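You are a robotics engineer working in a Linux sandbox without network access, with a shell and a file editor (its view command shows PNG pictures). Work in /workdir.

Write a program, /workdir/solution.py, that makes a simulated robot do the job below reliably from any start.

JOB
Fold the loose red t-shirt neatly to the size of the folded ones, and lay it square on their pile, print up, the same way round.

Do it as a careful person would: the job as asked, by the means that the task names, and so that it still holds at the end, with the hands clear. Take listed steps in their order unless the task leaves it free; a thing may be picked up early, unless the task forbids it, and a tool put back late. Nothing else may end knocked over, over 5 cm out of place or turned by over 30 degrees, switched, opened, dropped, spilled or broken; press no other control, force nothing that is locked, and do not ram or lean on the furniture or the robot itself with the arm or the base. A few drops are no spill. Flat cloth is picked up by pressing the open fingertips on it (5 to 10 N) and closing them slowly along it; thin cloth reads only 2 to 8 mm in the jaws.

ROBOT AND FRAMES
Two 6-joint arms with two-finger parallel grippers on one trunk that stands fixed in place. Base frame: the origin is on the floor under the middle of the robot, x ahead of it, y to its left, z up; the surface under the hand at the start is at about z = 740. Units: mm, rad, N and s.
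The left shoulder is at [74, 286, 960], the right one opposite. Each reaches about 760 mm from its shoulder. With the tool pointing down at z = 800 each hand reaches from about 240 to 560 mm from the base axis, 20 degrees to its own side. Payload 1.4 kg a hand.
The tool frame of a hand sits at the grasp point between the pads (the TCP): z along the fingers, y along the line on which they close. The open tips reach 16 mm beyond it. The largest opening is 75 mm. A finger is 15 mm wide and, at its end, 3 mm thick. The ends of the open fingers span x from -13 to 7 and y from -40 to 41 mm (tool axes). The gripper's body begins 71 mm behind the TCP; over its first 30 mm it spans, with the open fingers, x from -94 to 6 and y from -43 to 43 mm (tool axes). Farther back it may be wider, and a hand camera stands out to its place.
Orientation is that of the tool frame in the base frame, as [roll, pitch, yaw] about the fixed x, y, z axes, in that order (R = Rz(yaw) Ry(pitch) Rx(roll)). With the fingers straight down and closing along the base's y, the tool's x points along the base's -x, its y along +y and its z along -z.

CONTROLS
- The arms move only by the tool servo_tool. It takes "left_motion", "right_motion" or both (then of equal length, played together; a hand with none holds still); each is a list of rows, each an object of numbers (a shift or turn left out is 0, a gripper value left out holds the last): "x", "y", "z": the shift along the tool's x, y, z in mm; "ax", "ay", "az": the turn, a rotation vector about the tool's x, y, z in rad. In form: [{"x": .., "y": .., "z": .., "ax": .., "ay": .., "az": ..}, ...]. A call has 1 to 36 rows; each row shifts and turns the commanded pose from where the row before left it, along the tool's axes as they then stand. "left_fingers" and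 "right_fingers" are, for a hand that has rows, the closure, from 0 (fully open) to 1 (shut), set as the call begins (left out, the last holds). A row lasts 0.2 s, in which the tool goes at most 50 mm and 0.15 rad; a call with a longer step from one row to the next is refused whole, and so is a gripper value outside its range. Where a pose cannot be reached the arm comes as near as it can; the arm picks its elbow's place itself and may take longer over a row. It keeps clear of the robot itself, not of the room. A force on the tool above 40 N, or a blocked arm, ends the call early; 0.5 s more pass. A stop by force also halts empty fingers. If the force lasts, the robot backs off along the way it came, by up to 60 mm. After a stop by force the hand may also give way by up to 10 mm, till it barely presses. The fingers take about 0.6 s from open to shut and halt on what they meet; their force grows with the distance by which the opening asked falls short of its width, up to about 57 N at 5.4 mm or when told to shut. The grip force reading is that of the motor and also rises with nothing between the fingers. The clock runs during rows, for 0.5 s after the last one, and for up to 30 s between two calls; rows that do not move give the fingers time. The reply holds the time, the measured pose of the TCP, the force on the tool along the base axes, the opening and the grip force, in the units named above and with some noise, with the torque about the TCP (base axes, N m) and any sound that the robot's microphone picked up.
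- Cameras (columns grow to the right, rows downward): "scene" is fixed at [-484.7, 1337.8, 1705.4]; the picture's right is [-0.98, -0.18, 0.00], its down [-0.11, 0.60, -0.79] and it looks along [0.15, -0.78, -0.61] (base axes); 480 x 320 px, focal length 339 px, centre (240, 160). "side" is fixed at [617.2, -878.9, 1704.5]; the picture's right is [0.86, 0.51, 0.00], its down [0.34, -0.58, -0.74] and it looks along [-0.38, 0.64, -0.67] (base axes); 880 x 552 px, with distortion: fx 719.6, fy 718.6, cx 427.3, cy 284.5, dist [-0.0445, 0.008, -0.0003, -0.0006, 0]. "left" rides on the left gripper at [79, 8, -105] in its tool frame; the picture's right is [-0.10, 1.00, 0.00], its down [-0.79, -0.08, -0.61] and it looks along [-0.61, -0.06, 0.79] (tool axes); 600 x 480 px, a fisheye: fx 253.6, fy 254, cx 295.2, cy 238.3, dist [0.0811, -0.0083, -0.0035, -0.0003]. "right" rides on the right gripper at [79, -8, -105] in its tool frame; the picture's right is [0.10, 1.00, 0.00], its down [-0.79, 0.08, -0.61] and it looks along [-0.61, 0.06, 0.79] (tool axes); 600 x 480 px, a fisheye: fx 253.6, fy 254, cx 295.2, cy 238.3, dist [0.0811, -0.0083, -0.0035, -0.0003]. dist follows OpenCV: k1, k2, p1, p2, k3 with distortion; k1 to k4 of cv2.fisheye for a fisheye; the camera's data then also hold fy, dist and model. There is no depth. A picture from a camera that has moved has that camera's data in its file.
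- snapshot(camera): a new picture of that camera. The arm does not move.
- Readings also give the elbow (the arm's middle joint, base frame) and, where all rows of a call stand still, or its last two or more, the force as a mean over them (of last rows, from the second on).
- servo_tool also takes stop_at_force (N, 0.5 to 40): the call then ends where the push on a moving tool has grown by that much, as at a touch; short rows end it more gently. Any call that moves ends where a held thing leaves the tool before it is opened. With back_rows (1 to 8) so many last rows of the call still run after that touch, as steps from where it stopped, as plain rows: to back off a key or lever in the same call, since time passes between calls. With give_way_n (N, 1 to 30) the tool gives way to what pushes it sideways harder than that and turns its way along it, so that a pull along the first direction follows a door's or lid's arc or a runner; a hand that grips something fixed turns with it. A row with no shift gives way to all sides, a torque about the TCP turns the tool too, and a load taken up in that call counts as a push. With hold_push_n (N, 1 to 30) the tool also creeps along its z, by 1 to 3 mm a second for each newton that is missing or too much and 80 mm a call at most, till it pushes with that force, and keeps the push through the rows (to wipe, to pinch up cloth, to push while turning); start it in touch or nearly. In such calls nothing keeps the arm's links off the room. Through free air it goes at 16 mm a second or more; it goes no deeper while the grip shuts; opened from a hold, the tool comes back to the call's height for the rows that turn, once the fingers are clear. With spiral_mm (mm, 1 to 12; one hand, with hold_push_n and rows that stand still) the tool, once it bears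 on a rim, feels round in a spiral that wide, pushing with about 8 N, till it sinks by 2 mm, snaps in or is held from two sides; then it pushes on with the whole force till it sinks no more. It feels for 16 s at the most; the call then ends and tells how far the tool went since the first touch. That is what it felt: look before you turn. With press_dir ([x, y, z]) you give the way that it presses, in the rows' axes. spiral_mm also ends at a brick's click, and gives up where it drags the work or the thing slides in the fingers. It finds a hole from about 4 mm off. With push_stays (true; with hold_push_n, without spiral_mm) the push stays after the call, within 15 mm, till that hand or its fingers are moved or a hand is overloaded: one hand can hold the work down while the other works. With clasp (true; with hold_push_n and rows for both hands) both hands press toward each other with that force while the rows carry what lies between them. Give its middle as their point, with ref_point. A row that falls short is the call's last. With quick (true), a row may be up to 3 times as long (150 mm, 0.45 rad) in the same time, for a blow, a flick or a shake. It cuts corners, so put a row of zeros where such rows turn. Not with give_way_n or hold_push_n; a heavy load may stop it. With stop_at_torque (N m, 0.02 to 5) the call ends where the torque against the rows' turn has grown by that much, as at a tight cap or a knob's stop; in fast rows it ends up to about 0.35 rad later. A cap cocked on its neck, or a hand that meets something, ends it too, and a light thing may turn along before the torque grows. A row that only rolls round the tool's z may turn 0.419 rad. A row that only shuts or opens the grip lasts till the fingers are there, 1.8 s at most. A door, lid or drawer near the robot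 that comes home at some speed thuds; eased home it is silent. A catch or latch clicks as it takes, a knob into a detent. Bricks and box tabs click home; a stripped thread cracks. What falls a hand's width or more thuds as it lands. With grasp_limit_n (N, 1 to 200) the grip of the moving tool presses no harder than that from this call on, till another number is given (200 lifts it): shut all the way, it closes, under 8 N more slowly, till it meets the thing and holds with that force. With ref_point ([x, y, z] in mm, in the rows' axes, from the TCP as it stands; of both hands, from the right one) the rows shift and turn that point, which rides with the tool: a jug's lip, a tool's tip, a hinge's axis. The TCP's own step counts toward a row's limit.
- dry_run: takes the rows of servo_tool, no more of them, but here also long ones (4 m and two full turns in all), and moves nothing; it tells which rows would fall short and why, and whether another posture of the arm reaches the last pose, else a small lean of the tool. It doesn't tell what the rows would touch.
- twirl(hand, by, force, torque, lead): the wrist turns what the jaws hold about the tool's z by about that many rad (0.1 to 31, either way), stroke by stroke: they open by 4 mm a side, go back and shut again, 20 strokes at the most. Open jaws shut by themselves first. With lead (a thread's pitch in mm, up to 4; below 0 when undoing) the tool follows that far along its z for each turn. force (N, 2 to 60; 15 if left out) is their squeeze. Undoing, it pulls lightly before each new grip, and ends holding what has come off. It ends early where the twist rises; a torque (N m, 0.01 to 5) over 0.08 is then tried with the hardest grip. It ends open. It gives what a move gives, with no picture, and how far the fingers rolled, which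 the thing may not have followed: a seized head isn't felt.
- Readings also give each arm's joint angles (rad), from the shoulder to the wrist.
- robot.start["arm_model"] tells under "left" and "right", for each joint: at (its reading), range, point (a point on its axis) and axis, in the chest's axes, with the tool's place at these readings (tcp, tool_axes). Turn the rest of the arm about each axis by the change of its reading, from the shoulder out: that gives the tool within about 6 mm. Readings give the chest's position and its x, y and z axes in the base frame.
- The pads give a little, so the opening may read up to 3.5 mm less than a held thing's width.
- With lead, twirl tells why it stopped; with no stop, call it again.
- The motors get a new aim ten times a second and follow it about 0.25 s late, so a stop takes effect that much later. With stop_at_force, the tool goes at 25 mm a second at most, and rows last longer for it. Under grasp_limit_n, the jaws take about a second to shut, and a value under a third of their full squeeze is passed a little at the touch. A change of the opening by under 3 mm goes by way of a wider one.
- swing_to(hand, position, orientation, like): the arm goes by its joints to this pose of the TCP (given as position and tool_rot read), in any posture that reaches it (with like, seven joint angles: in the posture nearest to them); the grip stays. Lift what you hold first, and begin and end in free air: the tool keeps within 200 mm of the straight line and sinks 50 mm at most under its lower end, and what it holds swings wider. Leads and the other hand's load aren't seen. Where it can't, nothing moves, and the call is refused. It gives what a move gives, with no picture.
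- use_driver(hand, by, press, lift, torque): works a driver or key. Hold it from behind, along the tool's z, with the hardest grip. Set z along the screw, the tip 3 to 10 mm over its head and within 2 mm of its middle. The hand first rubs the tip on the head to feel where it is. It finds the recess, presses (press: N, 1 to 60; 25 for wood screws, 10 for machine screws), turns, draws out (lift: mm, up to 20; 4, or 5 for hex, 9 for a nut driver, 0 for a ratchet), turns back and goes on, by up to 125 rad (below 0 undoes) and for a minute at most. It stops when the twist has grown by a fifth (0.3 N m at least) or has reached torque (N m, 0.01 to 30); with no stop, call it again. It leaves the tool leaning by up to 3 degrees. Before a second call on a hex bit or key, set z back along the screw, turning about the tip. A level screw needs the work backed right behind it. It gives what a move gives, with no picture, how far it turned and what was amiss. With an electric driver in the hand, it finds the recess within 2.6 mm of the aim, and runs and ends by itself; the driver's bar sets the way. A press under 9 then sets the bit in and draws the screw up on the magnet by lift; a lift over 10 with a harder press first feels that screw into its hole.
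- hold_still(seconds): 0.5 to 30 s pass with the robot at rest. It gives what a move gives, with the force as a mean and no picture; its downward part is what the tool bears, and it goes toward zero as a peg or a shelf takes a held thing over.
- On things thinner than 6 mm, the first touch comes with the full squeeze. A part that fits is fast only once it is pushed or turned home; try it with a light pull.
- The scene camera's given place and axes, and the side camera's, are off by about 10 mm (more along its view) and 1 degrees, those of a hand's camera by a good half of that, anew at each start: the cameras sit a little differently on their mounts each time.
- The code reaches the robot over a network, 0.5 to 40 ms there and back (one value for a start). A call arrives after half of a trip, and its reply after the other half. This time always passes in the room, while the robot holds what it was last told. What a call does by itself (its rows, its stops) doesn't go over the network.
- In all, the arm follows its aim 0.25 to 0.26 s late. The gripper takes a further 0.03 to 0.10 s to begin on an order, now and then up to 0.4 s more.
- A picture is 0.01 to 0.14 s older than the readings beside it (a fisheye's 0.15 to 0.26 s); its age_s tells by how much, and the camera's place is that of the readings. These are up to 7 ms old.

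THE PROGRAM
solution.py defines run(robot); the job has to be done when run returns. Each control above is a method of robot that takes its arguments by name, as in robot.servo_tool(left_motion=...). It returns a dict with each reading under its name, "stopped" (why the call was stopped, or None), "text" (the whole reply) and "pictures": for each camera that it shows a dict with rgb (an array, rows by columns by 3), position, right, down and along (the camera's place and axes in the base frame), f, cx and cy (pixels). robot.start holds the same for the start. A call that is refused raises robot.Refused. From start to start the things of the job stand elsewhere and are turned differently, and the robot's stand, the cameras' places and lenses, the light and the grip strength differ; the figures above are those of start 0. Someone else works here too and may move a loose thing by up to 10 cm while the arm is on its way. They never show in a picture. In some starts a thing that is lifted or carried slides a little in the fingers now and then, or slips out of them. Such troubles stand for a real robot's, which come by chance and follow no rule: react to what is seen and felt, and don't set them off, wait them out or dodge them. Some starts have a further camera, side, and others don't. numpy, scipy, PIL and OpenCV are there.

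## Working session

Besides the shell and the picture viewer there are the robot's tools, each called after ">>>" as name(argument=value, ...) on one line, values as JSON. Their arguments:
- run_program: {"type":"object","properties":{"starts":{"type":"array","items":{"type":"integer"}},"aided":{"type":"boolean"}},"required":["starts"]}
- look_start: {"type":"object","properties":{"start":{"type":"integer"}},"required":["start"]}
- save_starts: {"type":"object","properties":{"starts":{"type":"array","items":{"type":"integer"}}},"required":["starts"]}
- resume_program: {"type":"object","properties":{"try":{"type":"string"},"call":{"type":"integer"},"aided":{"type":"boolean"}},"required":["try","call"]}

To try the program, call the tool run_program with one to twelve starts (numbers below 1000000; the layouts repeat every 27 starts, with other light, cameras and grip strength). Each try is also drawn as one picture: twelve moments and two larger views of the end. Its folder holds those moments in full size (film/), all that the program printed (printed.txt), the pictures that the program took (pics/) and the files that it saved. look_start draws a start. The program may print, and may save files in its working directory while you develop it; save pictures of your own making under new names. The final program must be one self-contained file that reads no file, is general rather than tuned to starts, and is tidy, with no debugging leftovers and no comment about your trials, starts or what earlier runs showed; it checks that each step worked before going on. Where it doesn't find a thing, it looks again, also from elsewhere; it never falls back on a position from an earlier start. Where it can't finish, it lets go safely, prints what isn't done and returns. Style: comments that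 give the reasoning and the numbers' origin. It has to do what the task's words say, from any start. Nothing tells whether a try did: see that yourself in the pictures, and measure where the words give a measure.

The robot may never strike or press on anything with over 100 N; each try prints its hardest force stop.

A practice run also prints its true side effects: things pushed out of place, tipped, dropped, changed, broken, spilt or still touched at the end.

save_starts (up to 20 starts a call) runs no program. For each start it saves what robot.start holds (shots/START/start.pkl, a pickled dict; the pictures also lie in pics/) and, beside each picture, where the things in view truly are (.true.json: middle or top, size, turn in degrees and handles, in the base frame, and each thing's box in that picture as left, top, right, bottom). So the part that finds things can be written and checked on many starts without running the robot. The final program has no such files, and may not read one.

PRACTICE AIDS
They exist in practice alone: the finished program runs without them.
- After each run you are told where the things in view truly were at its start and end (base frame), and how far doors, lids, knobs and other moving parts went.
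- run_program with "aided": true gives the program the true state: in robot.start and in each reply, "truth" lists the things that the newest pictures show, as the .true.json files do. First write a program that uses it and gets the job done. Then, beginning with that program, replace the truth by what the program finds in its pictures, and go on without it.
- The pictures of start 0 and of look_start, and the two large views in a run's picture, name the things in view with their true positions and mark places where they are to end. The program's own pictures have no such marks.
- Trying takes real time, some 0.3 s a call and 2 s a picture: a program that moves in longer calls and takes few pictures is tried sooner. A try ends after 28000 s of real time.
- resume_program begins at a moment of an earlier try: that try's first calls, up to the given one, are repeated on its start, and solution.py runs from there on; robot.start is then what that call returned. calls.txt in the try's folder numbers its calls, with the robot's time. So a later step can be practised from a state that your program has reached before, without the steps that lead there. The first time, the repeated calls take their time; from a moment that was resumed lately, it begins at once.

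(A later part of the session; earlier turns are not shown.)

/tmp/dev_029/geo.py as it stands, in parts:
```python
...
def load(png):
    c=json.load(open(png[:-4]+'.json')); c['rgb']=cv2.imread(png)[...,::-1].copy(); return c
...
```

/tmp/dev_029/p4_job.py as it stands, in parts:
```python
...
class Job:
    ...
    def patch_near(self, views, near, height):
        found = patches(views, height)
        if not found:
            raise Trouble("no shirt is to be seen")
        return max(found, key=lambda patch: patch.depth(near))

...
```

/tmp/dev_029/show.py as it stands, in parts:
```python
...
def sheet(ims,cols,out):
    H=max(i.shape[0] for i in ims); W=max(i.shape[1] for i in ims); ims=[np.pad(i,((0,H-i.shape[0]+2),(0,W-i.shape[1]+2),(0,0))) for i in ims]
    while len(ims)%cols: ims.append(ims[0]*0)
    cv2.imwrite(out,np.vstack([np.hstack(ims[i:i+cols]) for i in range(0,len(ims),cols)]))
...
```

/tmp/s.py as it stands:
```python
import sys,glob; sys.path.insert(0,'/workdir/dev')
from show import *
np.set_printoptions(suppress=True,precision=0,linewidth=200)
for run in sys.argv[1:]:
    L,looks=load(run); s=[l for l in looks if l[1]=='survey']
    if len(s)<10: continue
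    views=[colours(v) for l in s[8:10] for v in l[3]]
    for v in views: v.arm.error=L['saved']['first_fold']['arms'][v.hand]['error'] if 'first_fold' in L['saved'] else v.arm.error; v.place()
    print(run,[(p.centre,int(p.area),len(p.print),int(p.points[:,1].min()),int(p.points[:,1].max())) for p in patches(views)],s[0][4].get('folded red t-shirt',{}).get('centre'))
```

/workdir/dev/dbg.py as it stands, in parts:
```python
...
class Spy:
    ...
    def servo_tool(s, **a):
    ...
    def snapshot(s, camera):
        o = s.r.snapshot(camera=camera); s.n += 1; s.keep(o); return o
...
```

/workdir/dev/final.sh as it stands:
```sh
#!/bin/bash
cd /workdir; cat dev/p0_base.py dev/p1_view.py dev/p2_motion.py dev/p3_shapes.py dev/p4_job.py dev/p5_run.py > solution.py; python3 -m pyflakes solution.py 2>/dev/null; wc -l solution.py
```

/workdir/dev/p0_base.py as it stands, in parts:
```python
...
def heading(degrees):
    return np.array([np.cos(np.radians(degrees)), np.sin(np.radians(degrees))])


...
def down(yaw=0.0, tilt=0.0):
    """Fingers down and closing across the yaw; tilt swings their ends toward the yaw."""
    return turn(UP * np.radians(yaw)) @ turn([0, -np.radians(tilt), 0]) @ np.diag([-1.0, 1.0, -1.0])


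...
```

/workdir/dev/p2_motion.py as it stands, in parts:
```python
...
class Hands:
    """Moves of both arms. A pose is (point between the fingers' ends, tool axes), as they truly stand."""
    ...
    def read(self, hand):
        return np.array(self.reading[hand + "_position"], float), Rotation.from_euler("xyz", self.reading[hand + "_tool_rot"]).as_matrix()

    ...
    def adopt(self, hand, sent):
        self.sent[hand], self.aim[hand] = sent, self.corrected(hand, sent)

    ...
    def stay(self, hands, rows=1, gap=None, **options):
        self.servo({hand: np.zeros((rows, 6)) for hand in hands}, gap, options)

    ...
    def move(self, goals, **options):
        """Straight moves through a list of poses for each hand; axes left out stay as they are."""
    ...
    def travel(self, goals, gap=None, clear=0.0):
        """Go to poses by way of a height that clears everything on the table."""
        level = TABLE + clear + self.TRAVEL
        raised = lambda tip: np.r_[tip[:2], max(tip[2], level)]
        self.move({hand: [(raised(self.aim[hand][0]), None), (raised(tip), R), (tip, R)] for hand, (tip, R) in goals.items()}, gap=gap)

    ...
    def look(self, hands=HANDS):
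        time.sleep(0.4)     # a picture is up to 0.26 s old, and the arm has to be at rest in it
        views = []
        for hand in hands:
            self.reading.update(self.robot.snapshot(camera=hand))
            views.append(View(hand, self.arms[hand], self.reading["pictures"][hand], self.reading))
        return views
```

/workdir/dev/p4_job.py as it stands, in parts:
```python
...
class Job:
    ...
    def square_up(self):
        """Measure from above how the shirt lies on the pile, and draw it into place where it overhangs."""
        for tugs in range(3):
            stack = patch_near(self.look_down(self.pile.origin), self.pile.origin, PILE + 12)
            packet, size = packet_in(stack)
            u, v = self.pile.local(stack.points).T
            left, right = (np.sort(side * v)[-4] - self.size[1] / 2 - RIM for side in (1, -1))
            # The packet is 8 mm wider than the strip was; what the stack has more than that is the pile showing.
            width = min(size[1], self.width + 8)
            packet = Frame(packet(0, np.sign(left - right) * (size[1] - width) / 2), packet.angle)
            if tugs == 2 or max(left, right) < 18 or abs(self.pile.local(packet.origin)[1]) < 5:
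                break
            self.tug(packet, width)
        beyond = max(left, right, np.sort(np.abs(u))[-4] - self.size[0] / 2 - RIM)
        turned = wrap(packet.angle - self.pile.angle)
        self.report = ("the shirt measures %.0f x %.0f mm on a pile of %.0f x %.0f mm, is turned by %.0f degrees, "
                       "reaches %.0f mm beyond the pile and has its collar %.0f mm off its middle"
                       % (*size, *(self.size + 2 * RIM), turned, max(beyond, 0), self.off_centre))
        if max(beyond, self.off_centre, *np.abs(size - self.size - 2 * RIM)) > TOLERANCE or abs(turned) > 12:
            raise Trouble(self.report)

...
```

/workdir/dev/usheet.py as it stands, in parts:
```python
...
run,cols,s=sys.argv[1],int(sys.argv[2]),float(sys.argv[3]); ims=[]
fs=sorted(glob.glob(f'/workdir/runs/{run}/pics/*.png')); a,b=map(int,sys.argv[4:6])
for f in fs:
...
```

View /workdir/view/a.png

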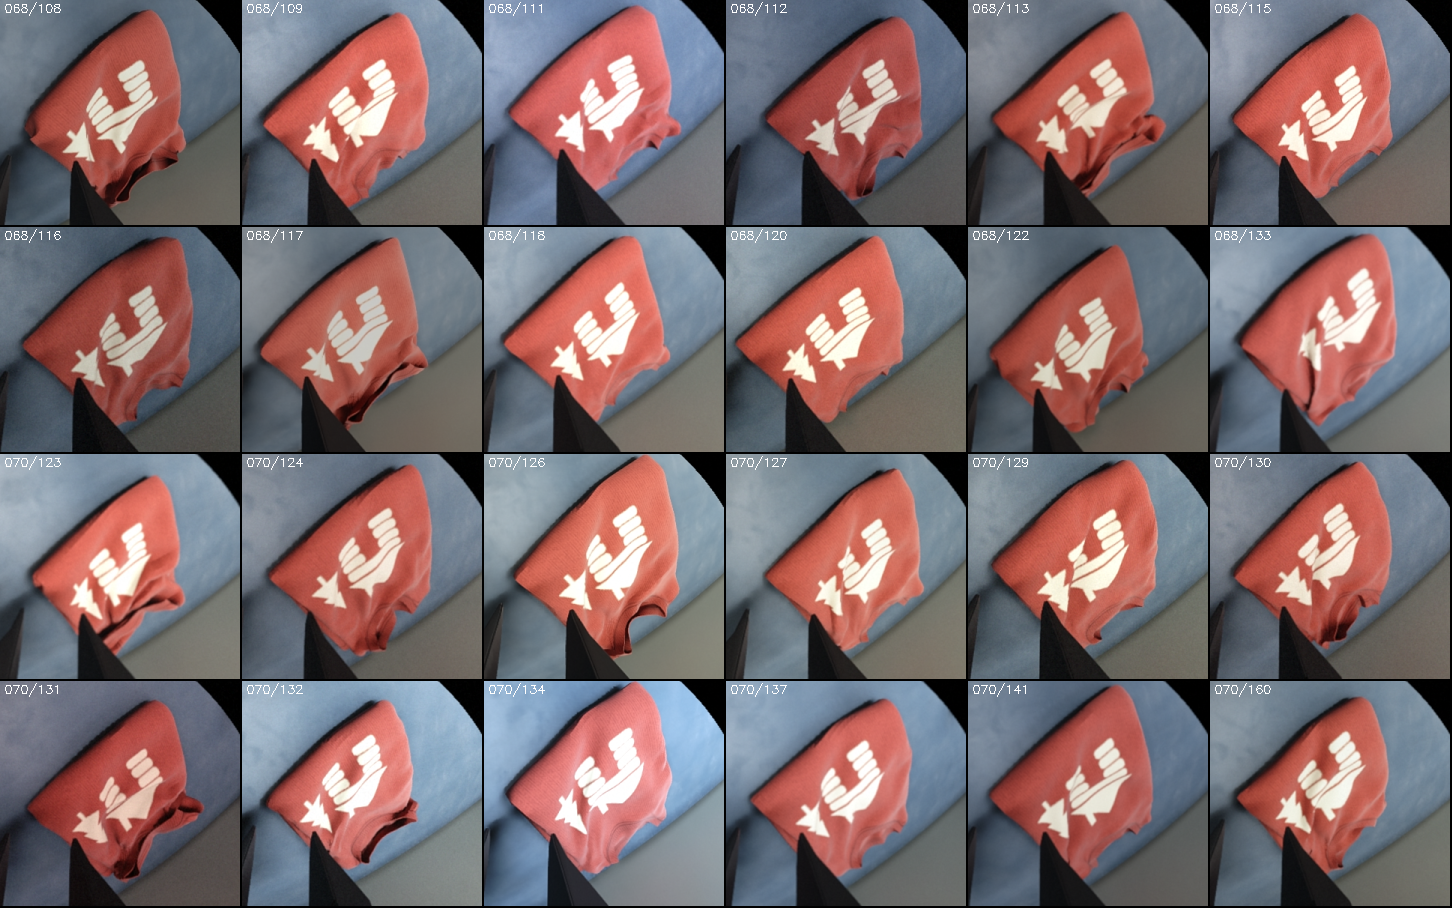

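```bash
cd /workdir && for r in $(ls runs | grep ^068_); do echo $r; awk '/== cross_fold/,/== put_on_pile/' runs/$r/trace.txt | grep -E ' cross_fold(\.stay)? \|' | tail -4 | cut -c1-220; awk '/== cross_fold/,/== put_on_pile/' runs/$r/trace.txt | grep -E "rectangle@turn_strip" | tail -1; done; grep -h -E 'TUG|END|result' runs/068_*/trace.txt | cut -c1-200
```

```text
068_start108
137 t=179.0 r=1665 cross_fold | l n3 [272  63  37] off[-4 -2 -3] F[0 1 0] g3.7 | r n3 [283 -74  39] off[1 7 0] F[2 2 0] g4.6 
138 t=182.1 r=1737 cross_fold | l n12 [587  93  66] off[-8 -5  4] F[-6  0  1] g3.7 | r n12 [598 -45  65] off[-7  4  3] F[-2 -1  0] g4.6 
139 t=183.9 r=1783 cross_fold | l n6 [656 100  33] off[-6 -8  7] F[-3  0  2] g3.7 | r n6 [668 -38  35] off[-5  8  9] F[-4  0  1] g4.4 
141 t=186.3 r=1839 cross_fold | l n3 [686 108  15] off[-5 -2  4] F[0 0 1] g25.7 | r n3 [701 -41  21] off[-2  3  9] F[-2  0  1] g25.5 
    rectangle@turn_strip  [471.   7.] 185.0 [438.1 182.2]
068_start109
133 t=178.8 r=1659 cross_fold | l n3 [272  78  37] off[-4 -3 -3] F[-2  0  0] g2.5 | r n3 [269 -78  40] off[-1  4  0] F[0 1 0] g4.5 
134 t=181.8 r=1736 cross_fold | l n12 [583  93  66] off[-8 -6  5] F[ 1 -1  0] g2.5 | r n12 [589 -61  65] off[-11   3   3] F[-1  0  0] g4.5 
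135 t=183.6 r=1776 cross_fold | l n6 [653  99  33] off[-4 -8  8] F[-4  0  1] g2.4 | r n6 [666 -56  35] off[-7  7  8] F[-5 -1  2] g4.5 
137 t=185.8 r=1820 cross_fold | l n3 [686 106  21] off[-2 -3 11] F[1 0 0] g26.4 | r n3 [699 -59  23] off[-5  2 10] F[-3  0  0] g26.6 
    rectangle@turn_strip  [465.   8.] 182.5 [437.4 194.7]
068_start111
134 t=175.8 r=1635 cross_fold | l n3 [271 100  37] off[-8 -1 -3] F[ 0 -1 -1] g3.4 | r n3 [271 -50  43] off[-1  9  3] F[ 1  2 -1] g4.2 
135 t=179.1 r=1711 cross_fold | l n12 [580 112  64] off[-10  -5   2] F[-4 -1  0] g3.4 | r n12 [589 -36  69] off[-8  8  7] F[-3  0  0] g4.2 
136 t=180.8 r=1753 cross_fold | l n6 [653 112  35] off[ -6 -12   7] F[-3  0  0] g3.4 | r n6 [660 -38  33] off[-8 11 10] F[-3 -1  2] g4.2 
138 t=183.4 r=1812 cross_fold | l n3 [682 126  17] off[-7  1  4] F[-4  0  1] g26.5 | r n3 [691 -47  17] off[-6  2  8] F[-4 -1  0] g26.2 
    rectangle@turn_strip  [466.  27.] 182.0 [437.9 190.8]
068_start112
134 t=169.9 r=1845 cross_fold | l n3 [276 118  38] off[-5 -4 -2] F[ 0 -1 -1] g3.5 | r n3 [265 -25  38] off[-4  4 -1] F[0 2 0] g3.8 
135 t=173.0 r=1929 cross_fold | l n12 [582 128  68] off[-8 -7  6] F[-2 -1  0] g3.5 | r n12 [584 -14  63] off[-14   3   2] F[0 1 0] g3.8 
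136 t=175.0 r=1982 cross_fold | l n7 [654 132  31] off[ -4 -12   8] F[-4 -1  1] g3.5 | r n7 [663 -11  37] off[-10   6   8] F[-3  0  1] g3.8 
138 t=181.7 r=2086 cross_fold | l n3 [686 142  19] off[-2 -3 10] F[-1  0  0] g26.2 | r n3 [697 -18  21] off[-7 -1  8] F[-3 -1  1] g25.9 
    rectangle@turn_strip  [473.  52.] 181.5 [442.1 185.2]
068_start113
135 t=172.1 r=1618 cross_fold | l n3 [266  81  36] off[-5 -1 -3] F[ 0  0 -1] g3.7 | r n3 [267 -80  41] off[0 7 1] F[1 2 0] g4.7 
136 t=175.1 r=1692 cross_fold | l n12 [576 100  66] off[-8 -4  5] F[-4  0 -1] g3.7 | r n12 [586 -58  65] off[-9  7  3] F[-3  0 -1] g4.7 
137 t=177.0 r=1735 cross_fold | l n6 [649 103  36] off[-2 -8 11] F[-4  0  1] g3.4 | r n6 [663 -57  35] off[-3 11  8] F[-5  0  1] g4.7 
139 t=180.4 r=1813 cross_fold | l n3 [681 111  17] off[-1 -1  7] F[-2  0  1] g25.4 | r n3 [694 -62  22] off[-3  5  9] F[-1 -1  1] g25.4 
    rectangle@turn_strip  [458.   7.] 183.0 [435.6 198.1]
068_start115
133 t=170.5 r=1510 cross_fold | l n3 [270  77  36] off[-4  0 -4] F[ 0 -1 -2] g3.0 | r n3 [272 -68  42] off[1 7 2] F[ 1  2 -1] g4.5 
134 t=173.6 r=1586 cross_fold | l n12 [585  86  65] off[-7 -4  3] F[-4  0 -1] g3.0 | r n12 [588 -57  67] off[-6  6  5] F[1 0 0] g4.2 
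135 t=175.3 r=1626 cross_fold | l n5 [655  89  32] off[-4 -6  5] F[-4  0  1] g3.0 | r n5 [658 -57  35] off[-4  9 10] F[-4  0  0] g4.2 
137 t=177.9 r=1681 cross_fold | l n3 [687  97  21] off[-2  0  9] F[-1  0  1] g26.1 | r n3 [691 -65  19] off[-2  1  9] F[-5 -1  2] g26.4 
    rectangle@turn_strip  [463.   6.] 181.5 [438.3 186. ]
068_start116
135 t=178.8 r=1750 cross_fold | l n3 [274 101  37] off[-4 -3 -3] F[-1  0 -1] g2.4 | r n3 [267 -48  39] off[-3  7  0] F[ 2  2 -1] g3.8 
136 t=181.8 r=1818 cross_fold | l n12 [585 108  67] off[-7 -6  5] F[-2  0  1] g2.4 | r n12 [584 -40  66] off[-12   5   4] F[-2  0  1] g3.8 
137 t=183.5 r=1859 cross_fold | l n6 [649 112  30] off[ -8 -10   5] F[-5  0  1] g2.4 | r n6 [657 -39  32] off[-11   9   6] F[-2  1  0] g3.8 
139 t=185.7 r=1899 cross_fold | l n3 [685 122  19] off[-3 -1  9] F[-2  1  0] g26.5 | r n3 [695 -48  20] off[-4  0  9] F[1 0 0] g25.9 
    rectangle@turn_strip  [466.  30.] 181.0 [439.8 192.2]
068_start117
137 t=175.6 r=1618 cross_fold | l n3 [270  76  37] off[-4 -2 -3] F[ 0 -1  0] g3.5 | r n3 [276 -81  40] off[1 6 0] F[1 1 0] g4.6 
138 t=178.7 r=1697 cross_fold | l n12 [580  98  66] off[-7 -4  4] F[-4  0  0] g3.5 | r n12 [594 -60  69] off[-5  3  7] F[-4  0  0] g4.6 
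139 t=180.5 r=1736 cross_fold | l n6 [647 101  30] off[-8 -9  5] F[-4  0  0] g3.5 | r n6 [660 -54  34] off[-4  6 11] F[-4  0  0] g4.6 
141 t=182.7 r=1784 cross_fold | l n3 [682 110  21] off[-3 -2 10] F[-1  0  2] g26.4 | r n3 [691 -58  19] off[-4  1 10] F[-2 -1  2] g25.5 
    rectangle@turn_strip  [466.   7.] 183.5 [439.3 193.1]
068_start118
133 t=170.1 r=1576 cross_fold | l n3 [262  60  36] off[-6 -1 -4] F[ 1  0 -1] g4.1 | r n3 [274 -83  40] off[0 6 2] F[0 2 0] g4.8 
134 t=173.2 r=1660 cross_fold | l n12 [586  89  67] off[-10  -5   5] F[ 0 -1  0] g4.1 | r n12 [601 -52  64] off[-9  3  3] F[0 0 0] g4.8 
135 t=174.9 r=1709 cross_fold | l n6 [658  98  32] off[-7 -7  7] F[-5 -2  0] g4.1 | r n6 [675 -45  34] off[-6  7  7] F[-4  0  1] g4.8 
137 t=177.4 r=1761 cross_fold | l n3 [689 105  18] off[-6 -2  7] F[-4  1  2] g25.8 | r n3 [713 -48  23] off[-1  1 11] F[-2 -1  0] g25.8 
    rectangle@turn_strip  [466.   2.] 185.0 [440.2 183.2]
068_start120
136 t=171.9 r=1668 cross_fold | l n3 [277  77  39] off[-4 -3 -1] F[ 0 -1  0] g2.8 | r n3 [273 -78  40] off[-1  7  0] F[1 2 0] g3.7 
137 t=174.9 r=1739 cross_fold | l n12 [591  92  70] off[-4 -6  8] F[-2 -1  0] g2.8 | r n12 [595 -61  66] off[-11   5   5] F[-1  2  0] g3.7 
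138 t=176.7 r=1776 cross_fold | l n6 [652  98  31] off[ -5 -10   9] F[-4  0  1] g2.6 | r n6 [671 -56  31] off[-8 11  6] F[-4  1  0] g3.7 
140 t=178.9 r=1823 cross_fold | l n3 [685 107  16] off[-2 -2  8] F[-5  1  1] g25.7 | r n3 [705 -64  17] off[-5  2  7] F[-3 -1  2] g25.7 
    rectangle@turn_strip  [464.   6.] 182.5 [434.3 196.4]
068_start122
132 t=171.2 r=1641 cross_fold | l n3 [271  81  36] off[-5 -1 -4] F[ 0 -1  0] g3.6 | r n3 [269 -75  41] off[1 8 2] F[1 2 0] g4.5 
133 t=174.3 r=1718 cross_fold | l n12 [580  97  65] off[-8 -6  3] F[-4  0  1] g3.6 | r n12 [594 -57  64] off[-8  3  2] F[-5  0  0] g4.5 
134 t=176.3 r=1764 cross_fold | l n6 [648 104  32] off[-7 -8  5] F[-4  0  1] g3.6 | r n6 [668 -50  35] off[-5 10  7] F[-3  0  1] g4.5 
136 t=178.4 r=1813 cross_fold | l n3 [682 114  20] off[-3  0  9] F[ 0 -2  2] g25.6 | r n3 [700 -60  19] off[-4 -1  6] F[-4  0  1] g26.4 
    rectangle@turn_strip  [464.   7.] 183.0 [439.3 195.3]
068_start133
158 t=206.7 r=1936 cross_fold | l n3 [283  76  36] off[-4 -3 -4] F[0 0 0] g2.5 | r n3 [298 -76  40] off[-1  6  0] F[ 0  2 -1] g4.4 
159 t=209.5 r=2006 cross_fold | l n11 [603  90  68] off[-8 -7  6] F[-4  0  1] g2.5 | r n11 [600 -57  74] off[-9  8 12] F[-2  1  1] g4.4 
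160 t=211.4 r=2045 cross_fold | l n6 [674  94  34] off[ -6 -14  10] F[-4 -1  2] g2.5 | r n6 [670 -57  33] off[-5 13 15] F[-4  1  2] g4.4 
162 t=218.5 r=2147 cross_fold | l n3 [706 104  20] off[-5 -5 10] F[-4  0  0] g26.5 | r n3 [702 -66  17] off[-4  2 13] F[-4 -1  1] g26.4 
    rectangle@turn_strip  [487.   7.] 182.5 [437.1 193.7]
    END
    result the shirt measures 225 x 191 mm on a pile of 224 x 191 mm, is turned by 1 degrees and reaches 9 mm beyond the pile
    END
    result the shirt measures 222 x 200 mm on a pile of 224 x 191 mm, is turned by -2 degrees and reaches 8 mm beyond the pile
    TUG [-2. -7.] -4.5 w198
    END
    result the shirt measures 222 x 200 mm on a pile of 221 x 188 mm, is turned by -3 degrees and reaches 16 mm beyond the pile
    END
    result the shirt measures 224 x 193 mm on a pile of 222 x 190 mm, is turned by -1 degrees and reaches 9 mm beyond the pile
    END
    result the shirt measures 220 x 203 mm on a pile of 225 x 191 mm, is turned by 0 degrees and reaches 7 mm beyond the pile
    END
    result the shirt measures 227 x 194 mm on a pile of 224 x 191 mm, is turned by -1 degrees and reaches 10 mm beyond the pile
    END
    result the shirt measures 224 x 199 mm on a pile of 223 x 189 mm, is turned by -2 degrees and reaches 13 mm beyond the pile
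    END
    result the shirt measures 224 x 198 mm on a pile of 222 x 190 mm, is turned by -4 degrees and reaches 12 mm beyond the pile
    END
    result the shirt measures 233 x 197 mm on a pile of 228 x 195 mm, is turned by 0 degrees and reaches 10 mm beyond the pile
    END
    result the shirt measures 224 x 206 mm on a pile of 224 x 189 mm, is turned by -3 degrees and reaches 17 mm beyond the pile
    TUG [  6. -16.] -2.4 w203
    END
    result the shirt measures 229 x 199 mm on a pile of 224 x 191 mm, is turned by -4 degrees and reaches 13 mm beyond the pile
    END
    result the shirt measures 219 x 205 mm on a pile of 221 x 191 mm, is turned by -1 degrees and reaches 13 mm beyond the pile
```

```bash
cd /workdir && cat dev/probe.py; for s in 123 132 131; do echo $s; grep -n snapshot runs/070_start$s/calls.txt | awk '{print $1}' | cut -d: -f2 | tr '\n' ' '; echo; done; sed -n 125,140p runs/070_start123/calls.txt;  sed -n 125,142p runs/070_start132/calls.txt
```

```text
def run(robot):
    print("STOPPED", robot.start.get("stopped"))
    print([l for l in robot.start["text"].split("\n") if "gap" in l or "position" in l or "finger_force" in l or "rot" in l])
    for c in ("left", "right"):
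        try: robot.snapshot(camera=c)
        except robot.Refused: pass
123
2 3 5 6 8 9 11 12 14 15 17 18 20 21 23 24 26 27 29 30 32 33 35 37 39 40 42 43 52 53 55 69 71 83 84 86 87 97 98 100 101 110 111 113 122 134 135 137 139 141 153 155 168 170 
132
2 3 5 6 8 9 11 12 14 15 17 18 20 21 23 24 26 27 29 30 32 33 35 37 39 40 42 43 54 55 57 73 75 89 90 92 93 104 105 107 108 119 120 122 130 142 143 145 147 149 164 166 
131
2 3 5 6 8 9 11 12 14 15 17 18 20 21 23 24 26 27 29 30 32 33 35 37 39 40 42 43 53 54 56 72 74 86 87 89 90 101 102 104 105 114 115 117 126 139 140 142 144 146 159 161 174 176 
125 161.0 s servo_tool
126 164.3 s servo_tool
127 165.1 s servo_tool
128 166.2 s servo_tool
129 169.4 s servo_tool
130 171.2 s servo_tool
131 172.1 s servo_tool
132 173.3 s servo_tool
133 176.2 s servo_tool
134 176.6 s snapshot
135 176.6 s snapshot
136 178.3 s servo_tool
137 178.7 s snapshot
138 182.7 s servo_tool
139 183.1 s snapshot
140 186.3 s servo_tool
125 159.2 s servo_tool
126 162.1 s servo_tool
127 162.9 s servo_tool
128 164.7 s servo_tool
129 166.6 s servo_tool
130 167.1 s snapshot
131 168.1 s servo_tool
132 169.2 s servo_tool
133 171.4 s servo_tool
134 174.3 s servo_tool
135 175.1 s servo_tool
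136 176.2 s servo_tool
137 179.1 s servo_tool
138 181.1 s servo_tool
139 182.1 s servo_tool
140 183.4 s servo_tool
141 186.5 s servo_tool
142 186.9 s snapshot
```

```bash
cd /workdir && cat > dev/probe2.py <<'E'
import time, numpy as np
from scipy.spatial.transform import Rotation
H=("left","right")
def run(robot):
    rd=dict(robot.start)
    def go(steps, step=12, gap=None):
        a={}
        for h,s in (("left",1),("right",-1)):
            R=Rotation.from_euler("xyz",rd[h+"_tool_rot"]).as_matrix(); rows=[]
            for d in steps:
                d=np.array(d,float)*[1,s,1]; d=Rotation.from_euler("z",3,degrees=True).apply(d); n=max(1,int(np.ceil(np.linalg.norm(d)/step)))
                rows+=[dict(zip("xyz",map(float,R.T@d/n)))]*n
            a[h+"_motion"]=rows
            if gap: a[h+"_fingers"]=1-gap/75
        rd.update(robot.servo_tool(**a)); print([(np.round(rd[h+"_position"]).tolist(),np.round(rd[h+"_force"]).tolist()) for h in H],rd["stopped"],"reach" in rd["text"])
    def snap():
        time.sleep(.4)
        for c in H: robot.snapshot(camera=c)
    print([(rd[h+"_position"],np.round(Rotation.from_euler("xyz",rd[h+"_tool_rot"]).as_matrix()[:,2],2)) for h in H])
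    snap()
    go([(0,0,0)],gap=26); snap()
    go([(30,0,-14)]); snap()
    go([(20,0,0)]); snap()
    go([(0,0,60),(-110,40,60)],40); snap()
E
cp dev/probe2.py solution.py
```

```text
(no output)
```

>>> resume_program(try="070_start131", call=135, aided=true)

```text
start 131: the program ran to its end; ended at 184 s after 14 calls; force stops 0; side effects: child tee is still touched; picture: runs/071_start131/film.png
truly, at the start (base frame, mm): red t-shirt middle [576.0, -101.0, 744.0], its own corners (two of the hem, then the upper outer ends) [[400.0, 106.0, 756.0], [539.0, -194.0, 749.0], [653.0, -357.0, 743.0], [648.0, -65.0, 749.0]], the middle of its top edge [769.0, -117.0, 742.0], 81% lying open; folded red t-shirt middle [412.0, -532.0, 771.0], turned -85.0 degrees; folded red t-shirt middle [424.0, -524.0, 750.0], turned -88.0 degrees; red tape gun middle [456.0, 335.0, 769.0], turned 0.0 degrees
truly, at the end (base frame, mm): red t-shirt middle [629.0, 26.0, 754.0], its own corners (two of the hem, then the upper outer ends) [[713.0, 53.0, 753.0], [717.0, 7.0, 756.0], [656.0, 82.0, 760.0], [685.0, 3.0, 756.0]], the middle of its top edge [665.0, 22.0, 780.0], 24% lying open; red tape gun middle [456.0, 335.0, 769.0], turned 0.0 degrees; brown carton back top flap middle [518.0, 550.0, 751.0], turned to 0.0 degrees (shut 90.0, open 0.0)
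truly, parts that move: brown carton right bottom flap turns from 90 (shut) to 0 (open) degrees: -0 at the start, -0 to -0 on the way, -0 at the end; brown carton right wall turns from 90 (shut) to 0 (open) degrees: 2 at the start, 2 to 2 on the way, 2 at the end; brown carton back bottom flap turns from 90 (shut) to 0 (open) degrees: 0 at the start, 0 to 0 on the way, 0 at the end; brown carton back wall turns from 90 (shut) to 0 (open) degrees: 178 at the start, 178 to 178 on the way, 178 at the end; brown carton back top flap turns from 90 (shut) to 0 (open) degrees: 0 at the start, 0 to 0 on the way, 0 at the end; brown carton front bottom flap turns from 90 (shut) to 0 (open) degrees: 0 at the start, 0 to 0 on the way, 0 at the end
[([659.5, 119.4, 787.3], array([ 0.37, -0.59, -0.72])), ([689.6, -51.5, 781.0], array([ 0.41,  0.68, -0.61]))]
[([661.0, 123.0, 788.0], [-2.0, 0.0, 0.0]), ([693.0, -57.0, 781.0], [-1.0, 0.0, 1.0])] None False
[([699.0, 125.0, 783.0], [-4.0, 0.0, 1.0]), ([705.0, -59.0, 752.0], [1.0, 0.0, -1.0])] None True
[([700.0, 126.0, 779.0], [-3.0, 0.0, 1.0]), ([714.0, -57.0, 763.0], [1.0, 1.0, 2.0])] None True
[([690.0, 128.0, 778.0], [1.0, -0.0, -2.0]), ([705.0, -59.0, 778.0], [-1.0, -0.0, -1.0])] None True
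```

```bash
cd /workdir && ls shots | head -3 && cat > dev/mkprobe.py <<'E'
import sys,pickle,glob
S=pickle.load(open(sorted(glob.glob('/workdir/shots/*/start.pkl'))[0],'rb'))
import numpy as np
def plain(x):
    if isinstance(x,dict): return {k:plain(v) for k,v in x.items()}
    if isinstance(x,(list,tuple,np.ndarray)): return [plain(v) for v in x]
    return float(x) if isinstance(x,(float,np.floating,int)) else x
src=''.join(open(f'/workdir/dev/{f}.py').read() for f in('p0_base','p1_view','p2_motion'))
src+='\nMODEL=%r\nWAY=%s\nPEEK=%s\n'%(plain(S['arm_model']),sys.argv[1],len(sys.argv)>2)+'''
class W:
    def __init__(s,r): s.r=r; s.start=dict(r.start,arm_model=MODEL); s.start.setdefault("chest position",[0,0,960])
    def __getattr__(s,k): return getattr(s.r,k)
def run(robot):
    hands=Hands(W(robot)); u=heading(3)
    for h,off in (("left",[-5,-8,7]),("right",[-6,8,8])): hands.adopt(h,(hands.sent[h][0]-off,hands.sent[h][1]))
    def show(t): print(t,[(np.round(hands.tip(h)-[0,0,TABLE]).tolist(),np.round(hands.reading[h+"_force"]).tolist()) for h in HANDS])
    show("start")
    if PEEK: hands.look()
    hands.stay(HANDS,gap=26)
    for d,z in WAY:
        if PEEK: hands.look()
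        try: hands.move({h:[(hands.aim[h][0]+np.r_[d*u,z],None)] for h in HANDS},step=12)
        except Trouble as t: print(t)
        show((d,z))
    if PEEK: hands.look()
    hands.travel({"left":(np.array([380,220,1040.]),down(-50,22)),"right":(at((470,-60),170),down(30,20))},gap=OPEN)
    hands.look(["right"])
'''
open('/workdir/solution.py','w').write(src)
E
python3 dev/mkprobe.py '[(30,-14)]' peek
```

```text
0
1
10
```

>>> resume_program(try="070_start131", call=135, aided=true)

```text
start 131: the program ran to its end; ended at 185 s after 10 calls; force stops 0; side effects: none; picture: runs/072_start131/film.png
truly, at the start (base frame, mm): red t-shirt middle [576.0, -101.0, 744.0], its own corners (two of the hem, then the upper outer ends) [[400.0, 106.0, 756.0], [539.0, -194.0, 749.0], [653.0, -357.0, 743.0], [648.0, -65.0, 749.0]], the middle of its top edge [769.0, -117.0, 742.0], 81% lying open; folded red t-shirt middle [412.0, -532.0, 771.0], turned -85.0 degrees; folded red t-shirt middle [424.0, -524.0, 750.0], turned -88.0 degrees; red tape gun middle [456.0, 335.0, 769.0], turned 0.0 degrees
truly, at the end (base frame, mm): red t-shirt middle [629.0, 25.0, 755.0], its own corners (two of the hem, then the upper outer ends) [[713.0, 55.0, 752.0], [719.0, 9.0, 756.0], [655.0, 81.0, 759.0], [687.0, 4.0, 756.0]], the middle of its top edge [664.0, 21.0, 774.0], 24% lying open; red tape gun middle [456.0, 335.0, 769.0], turned 0.0 degrees; brown carton right bottom flap middle [360.0, 515.0, 744.0], turned to -0.0 degrees (shut 90.0, open 0.0); brown carton right wall middle [437.0, 515.0, 744.0], turned to 2.0 degrees (shut 90.0, open 0.0); brown carton back bottom flap middle [356.0, 550.0, 751.0], turned to 0.0 degrees (shut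 90.0, open 0.0); brown carton back wall middle [437.0, 550.0, 751.0], turned to 178.0 degrees (shut 90.0, open 0.0)
truly, parts that move: brown carton back top flap turns from 90 (shut) to 0 (open) degrees: 0 at the start, 0 to 0 on the way, 0 at the end; brown carton back bottom flap turns from 90 (shut) to 0 (open) degrees: 0 at the start, 0 to 0 on the way, 0 at the end; brown carton back wall turns from 90 (shut) to 0 (open) degrees: 178 at the start, 178 to 178 on the way, 178 at the end; brown carton right bottom flap turns from 90 (shut) to 0 (open) degrees: -0 at the start, -0 to -0 on the way, -0 at the end; brown carton right wall turns from 90 (shut) to 0 (open) degrees: 2 at the start, 2 to 2 on the way, 2 at the end
start [([665.0, 108.0, 38.0], [-4.0, 0.0, 1.0]), ([695.0, -38.0, 33.0], [-3.0, 1.0, 2.0])]
(30, -14) [([696.0, 117.0, 25.0], [-5.0, 0.0, 1.0]), ([727.0, -45.0, 15.0], [-2.0, -1.0, 1.0])]
```

```bash
cd /workdir && python3 dev/mkprobe.py '[(30,-14),(22,0)]' peek
```

```text
(no output)
```

>>> resume_program(try="070_start131", call=135, aided=true)

```text
start 131: the program ran to its end; ended at 186 s after 13 calls; force stops 0; side effects: none; picture: runs/073_start131/film.png
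truly, at the start (base frame, mm): red t-shirt middle [576.0, -101.0, 744.0], its own corners (two of the hem, then the upper outer ends) [[400.0, 106.0, 756.0], [539.0, -194.0, 749.0], [653.0, -357.0, 743.0], [648.0, -65.0, 749.0]], the middle of its top edge [769.0, -117.0, 742.0], 81% lying open; folded red t-shirt middle [412.0, -532.0, 771.0], turned -85.0 degrees; folded red t-shirt middle [424.0, -524.0, 750.0], turned -88.0 degrees; red tape gun middle [456.0, 335.0, 769.0], turned 0.0 degrees
truly, at the end (base frame, mm): red t-shirt middle [632.0, 24.0, 755.0], its own corners (two of the hem, then the upper outer ends) [[715.0, 55.0, 752.0], [721.0, 10.0, 756.0], [657.0, 81.0, 760.0], [690.0, 4.0, 756.0]], the middle of its top edge [671.0, 18.0, 781.0], 24% lying open; red tape gun middle [456.0, 335.0, 769.0], turned 0.0 degrees; brown carton right bottom flap middle [360.0, 515.0, 744.0], turned to -0.0 degrees (shut 90.0, open 0.0); brown carton right wall middle [437.0, 515.0, 744.0], turned to 2.0 degrees (shut 90.0, open 0.0); brown carton back bottom flap middle [356.0, 550.0, 751.0], turned to 0.0 degrees (shut 90.0, open 0.0); brown carton back wall middle [437.0, 550.0, 751.0], turned to 178.0 degrees (shut 90.0, open 0.0)
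truly, parts that move: brown carton back top flap turns from 90 (shut) to 0 (open) degrees: 0 at the start, 0 to 0 on the way, 0 at the end; brown carton back bottom flap turns from 90 (shut) to 0 (open) degrees: 0 at the start, 0 to 0 on the way, 0 at the end; brown carton back wall turns from 90 (shut) to 0 (open) degrees: 178 at the start, 178 to 178 on the way, 178 at the end; brown carton right bottom flap turns from 90 (shut) to 0 (open) degrees: -0 at the start, -0 to -0 on the way, -0 at the end; brown carton right wall turns from 90 (shut) to 0 (open) degrees: 2 at the start, 2 to 2 on the way, 2 at the end
start [([665.0, 108.0, 38.0], [-4.0, 0.0, 1.0]), ([695.0, -38.0, 33.0], [-3.0, 1.0, 2.0])]
(30, -14) [([694.0, 118.0, 19.0], [-0.0, -0.0, -0.0]), ([728.0, -45.0, 18.0], [2.0, 0.0, -1.0])]
(22, 0) [([721.0, 118.0, 26.0], [-0.0, -0.0, 1.0]), ([748.0, -46.0, 14.0], [-3.0, -0.0, 4.0])]
```

```bash
cd /workdir && python3 - <<'E'
import sys,glob,os; sys.path.insert(0,'dev')
from show import *
ims=[]
for run in ('072_start131','073_start131'):
    fs=[f for f in sorted(glob.glob(f'runs/{run}/pics/*.png')) if 'left' in f or 'right' in f]; print([os.path.basename(f) for f in fs])
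    for f in (fs[-9:] if run[2]=='3' else fs[-1:]):
        im=cv2.resize(cv2.imread(f)[20:400,50:550],None,fx=.7,fy=.7,interpolation=cv2.INTER_AREA); cv2.putText(im,run[:3]+' '+os.path.basename(f)[:-4],(4,14),0,0.45,(0,255,255),1); ims.append(im)
sheet(ims[1:]+ims[:1],4,'view/a.png')
E
```

```text
['164_left.png', '165_right.png', '167_left.png', '168_right.png', '170_left.png', '171_right.png', '173_right.png']
['164_left.png', '165_right.png', '167_left.png', '168_right.png', '170_left.png', '171_right.png', '173_left.png', '174_right.png', '177_right.png']
```

View /workdir/view/a.png

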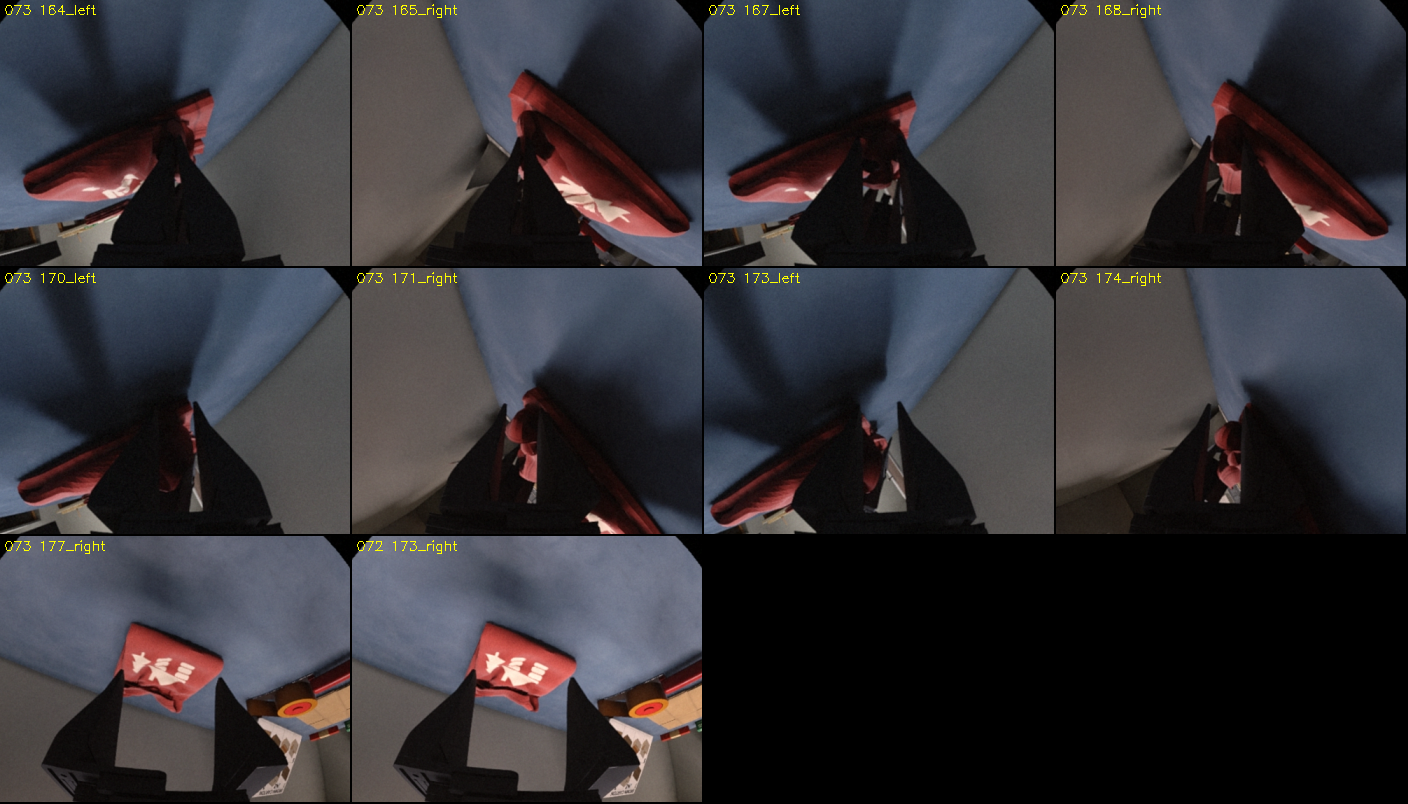

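```bash
cd /workdir && bash dev/final.sh && cmp solution.py dev/old/solution_070.py && python3 - <<'E'
import cv2,numpy as np
def c(f,x0,y0,w,h):
    im=cv2.imread('runs/'+f)[y0:y0+h,x0:x0+w].astype(np.float32)/255
    return cv2.resize((im**0.6*255).astype(np.uint8),(450,360),interpolation=cv2.INTER_CUBIC)
r='073_start131/pics/'
a=[c(r+'164_left.png',170,110,250,200),c(r+'167_left.png',170,110,250,200),c(r+'170_left.png',170,130,250,200)]
b=[c(r+'165_right.png',190,100,250,200),c('072_start131/pics/173_right.png',200,125,200,160),c(r+'177_right.png',200,125,200,160)]
cv2.imwrite('view/a.png',np.vstack([np.hstack(a),np.hstack(b)]))
E
```

```text
1323 solution.py
```

View /workdir/view/a.png

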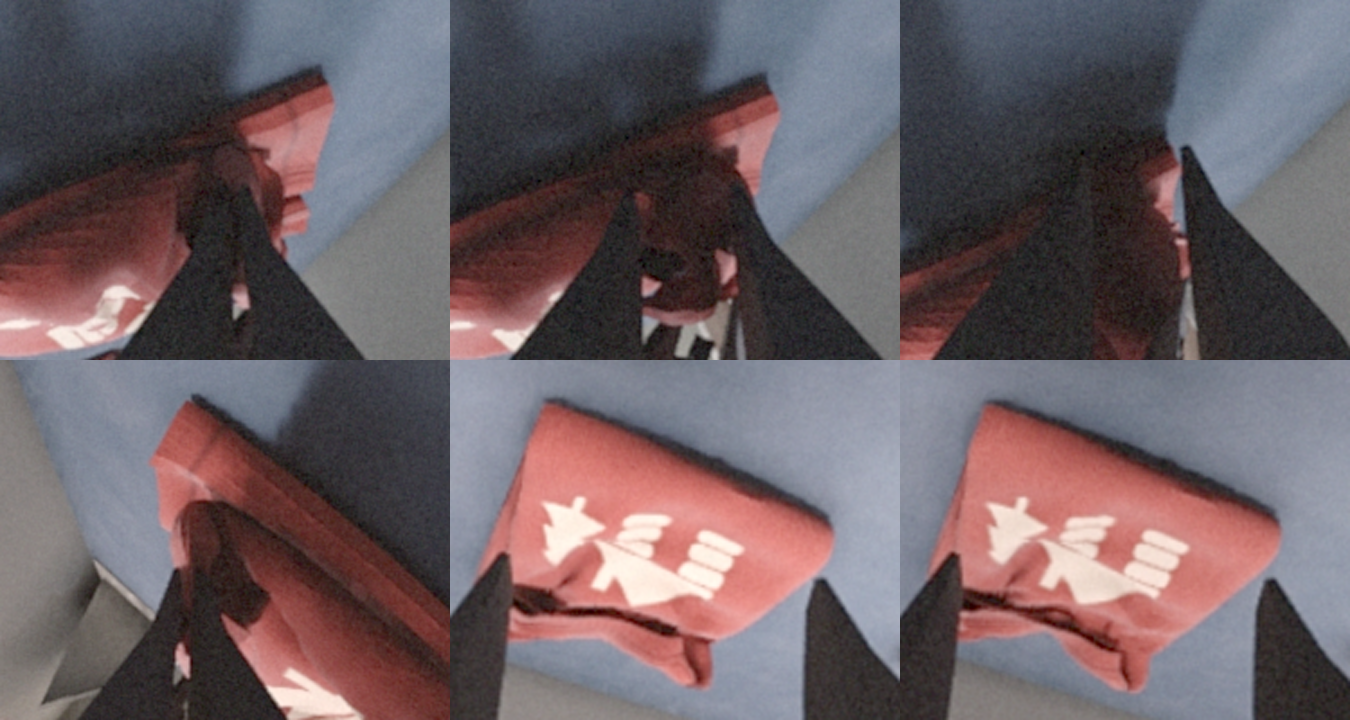

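```bash
cd /workdir && python3 - <<'E'
p='dev/p4_job.py'; s=open(p).read()
old1='''        for tugs in range(3):
            stack = patch_near('''
new1='''        # A tug shifts the packet by 8 mm or more and may overshoot, so each further one needs a larger overhang.
        for allowed in (18, 21, 23, np.inf):
            stack = patch_near('''
old2='''if tugs == 2 or max(left, right) < 18 or abs('''
new2='''if max(left, right) < allowed or abs('''
assert s.count(old1)==1 and s.count(old2)==1
open(p,'w').write(s.replace(old1,new1).replace(old2,new2))
E
bash dev/final.sh; diff dev/old/solution_070.py solution.py; python3 -c "import solution" && cp solution.py dev/old/solution_074.py; rm -rf __pycache__
```

```text
1324 solution.py
1274c1274,1275
<         for tugs in range(3):
---
>         # A tug shifts the packet by 8 mm or more and may overshoot, so each further one needs a larger overhang.
>         for allowed in (18, 21, 23, np.inf):
1282c1283
<             if tugs == 2 or max(left, right) < 18 or abs(self.pile.local(packet.origin)[1]) < 5:
---
>             if max(left, right) < allowed or abs(self.pile.local(packet.origin)[1]) < 5:
```

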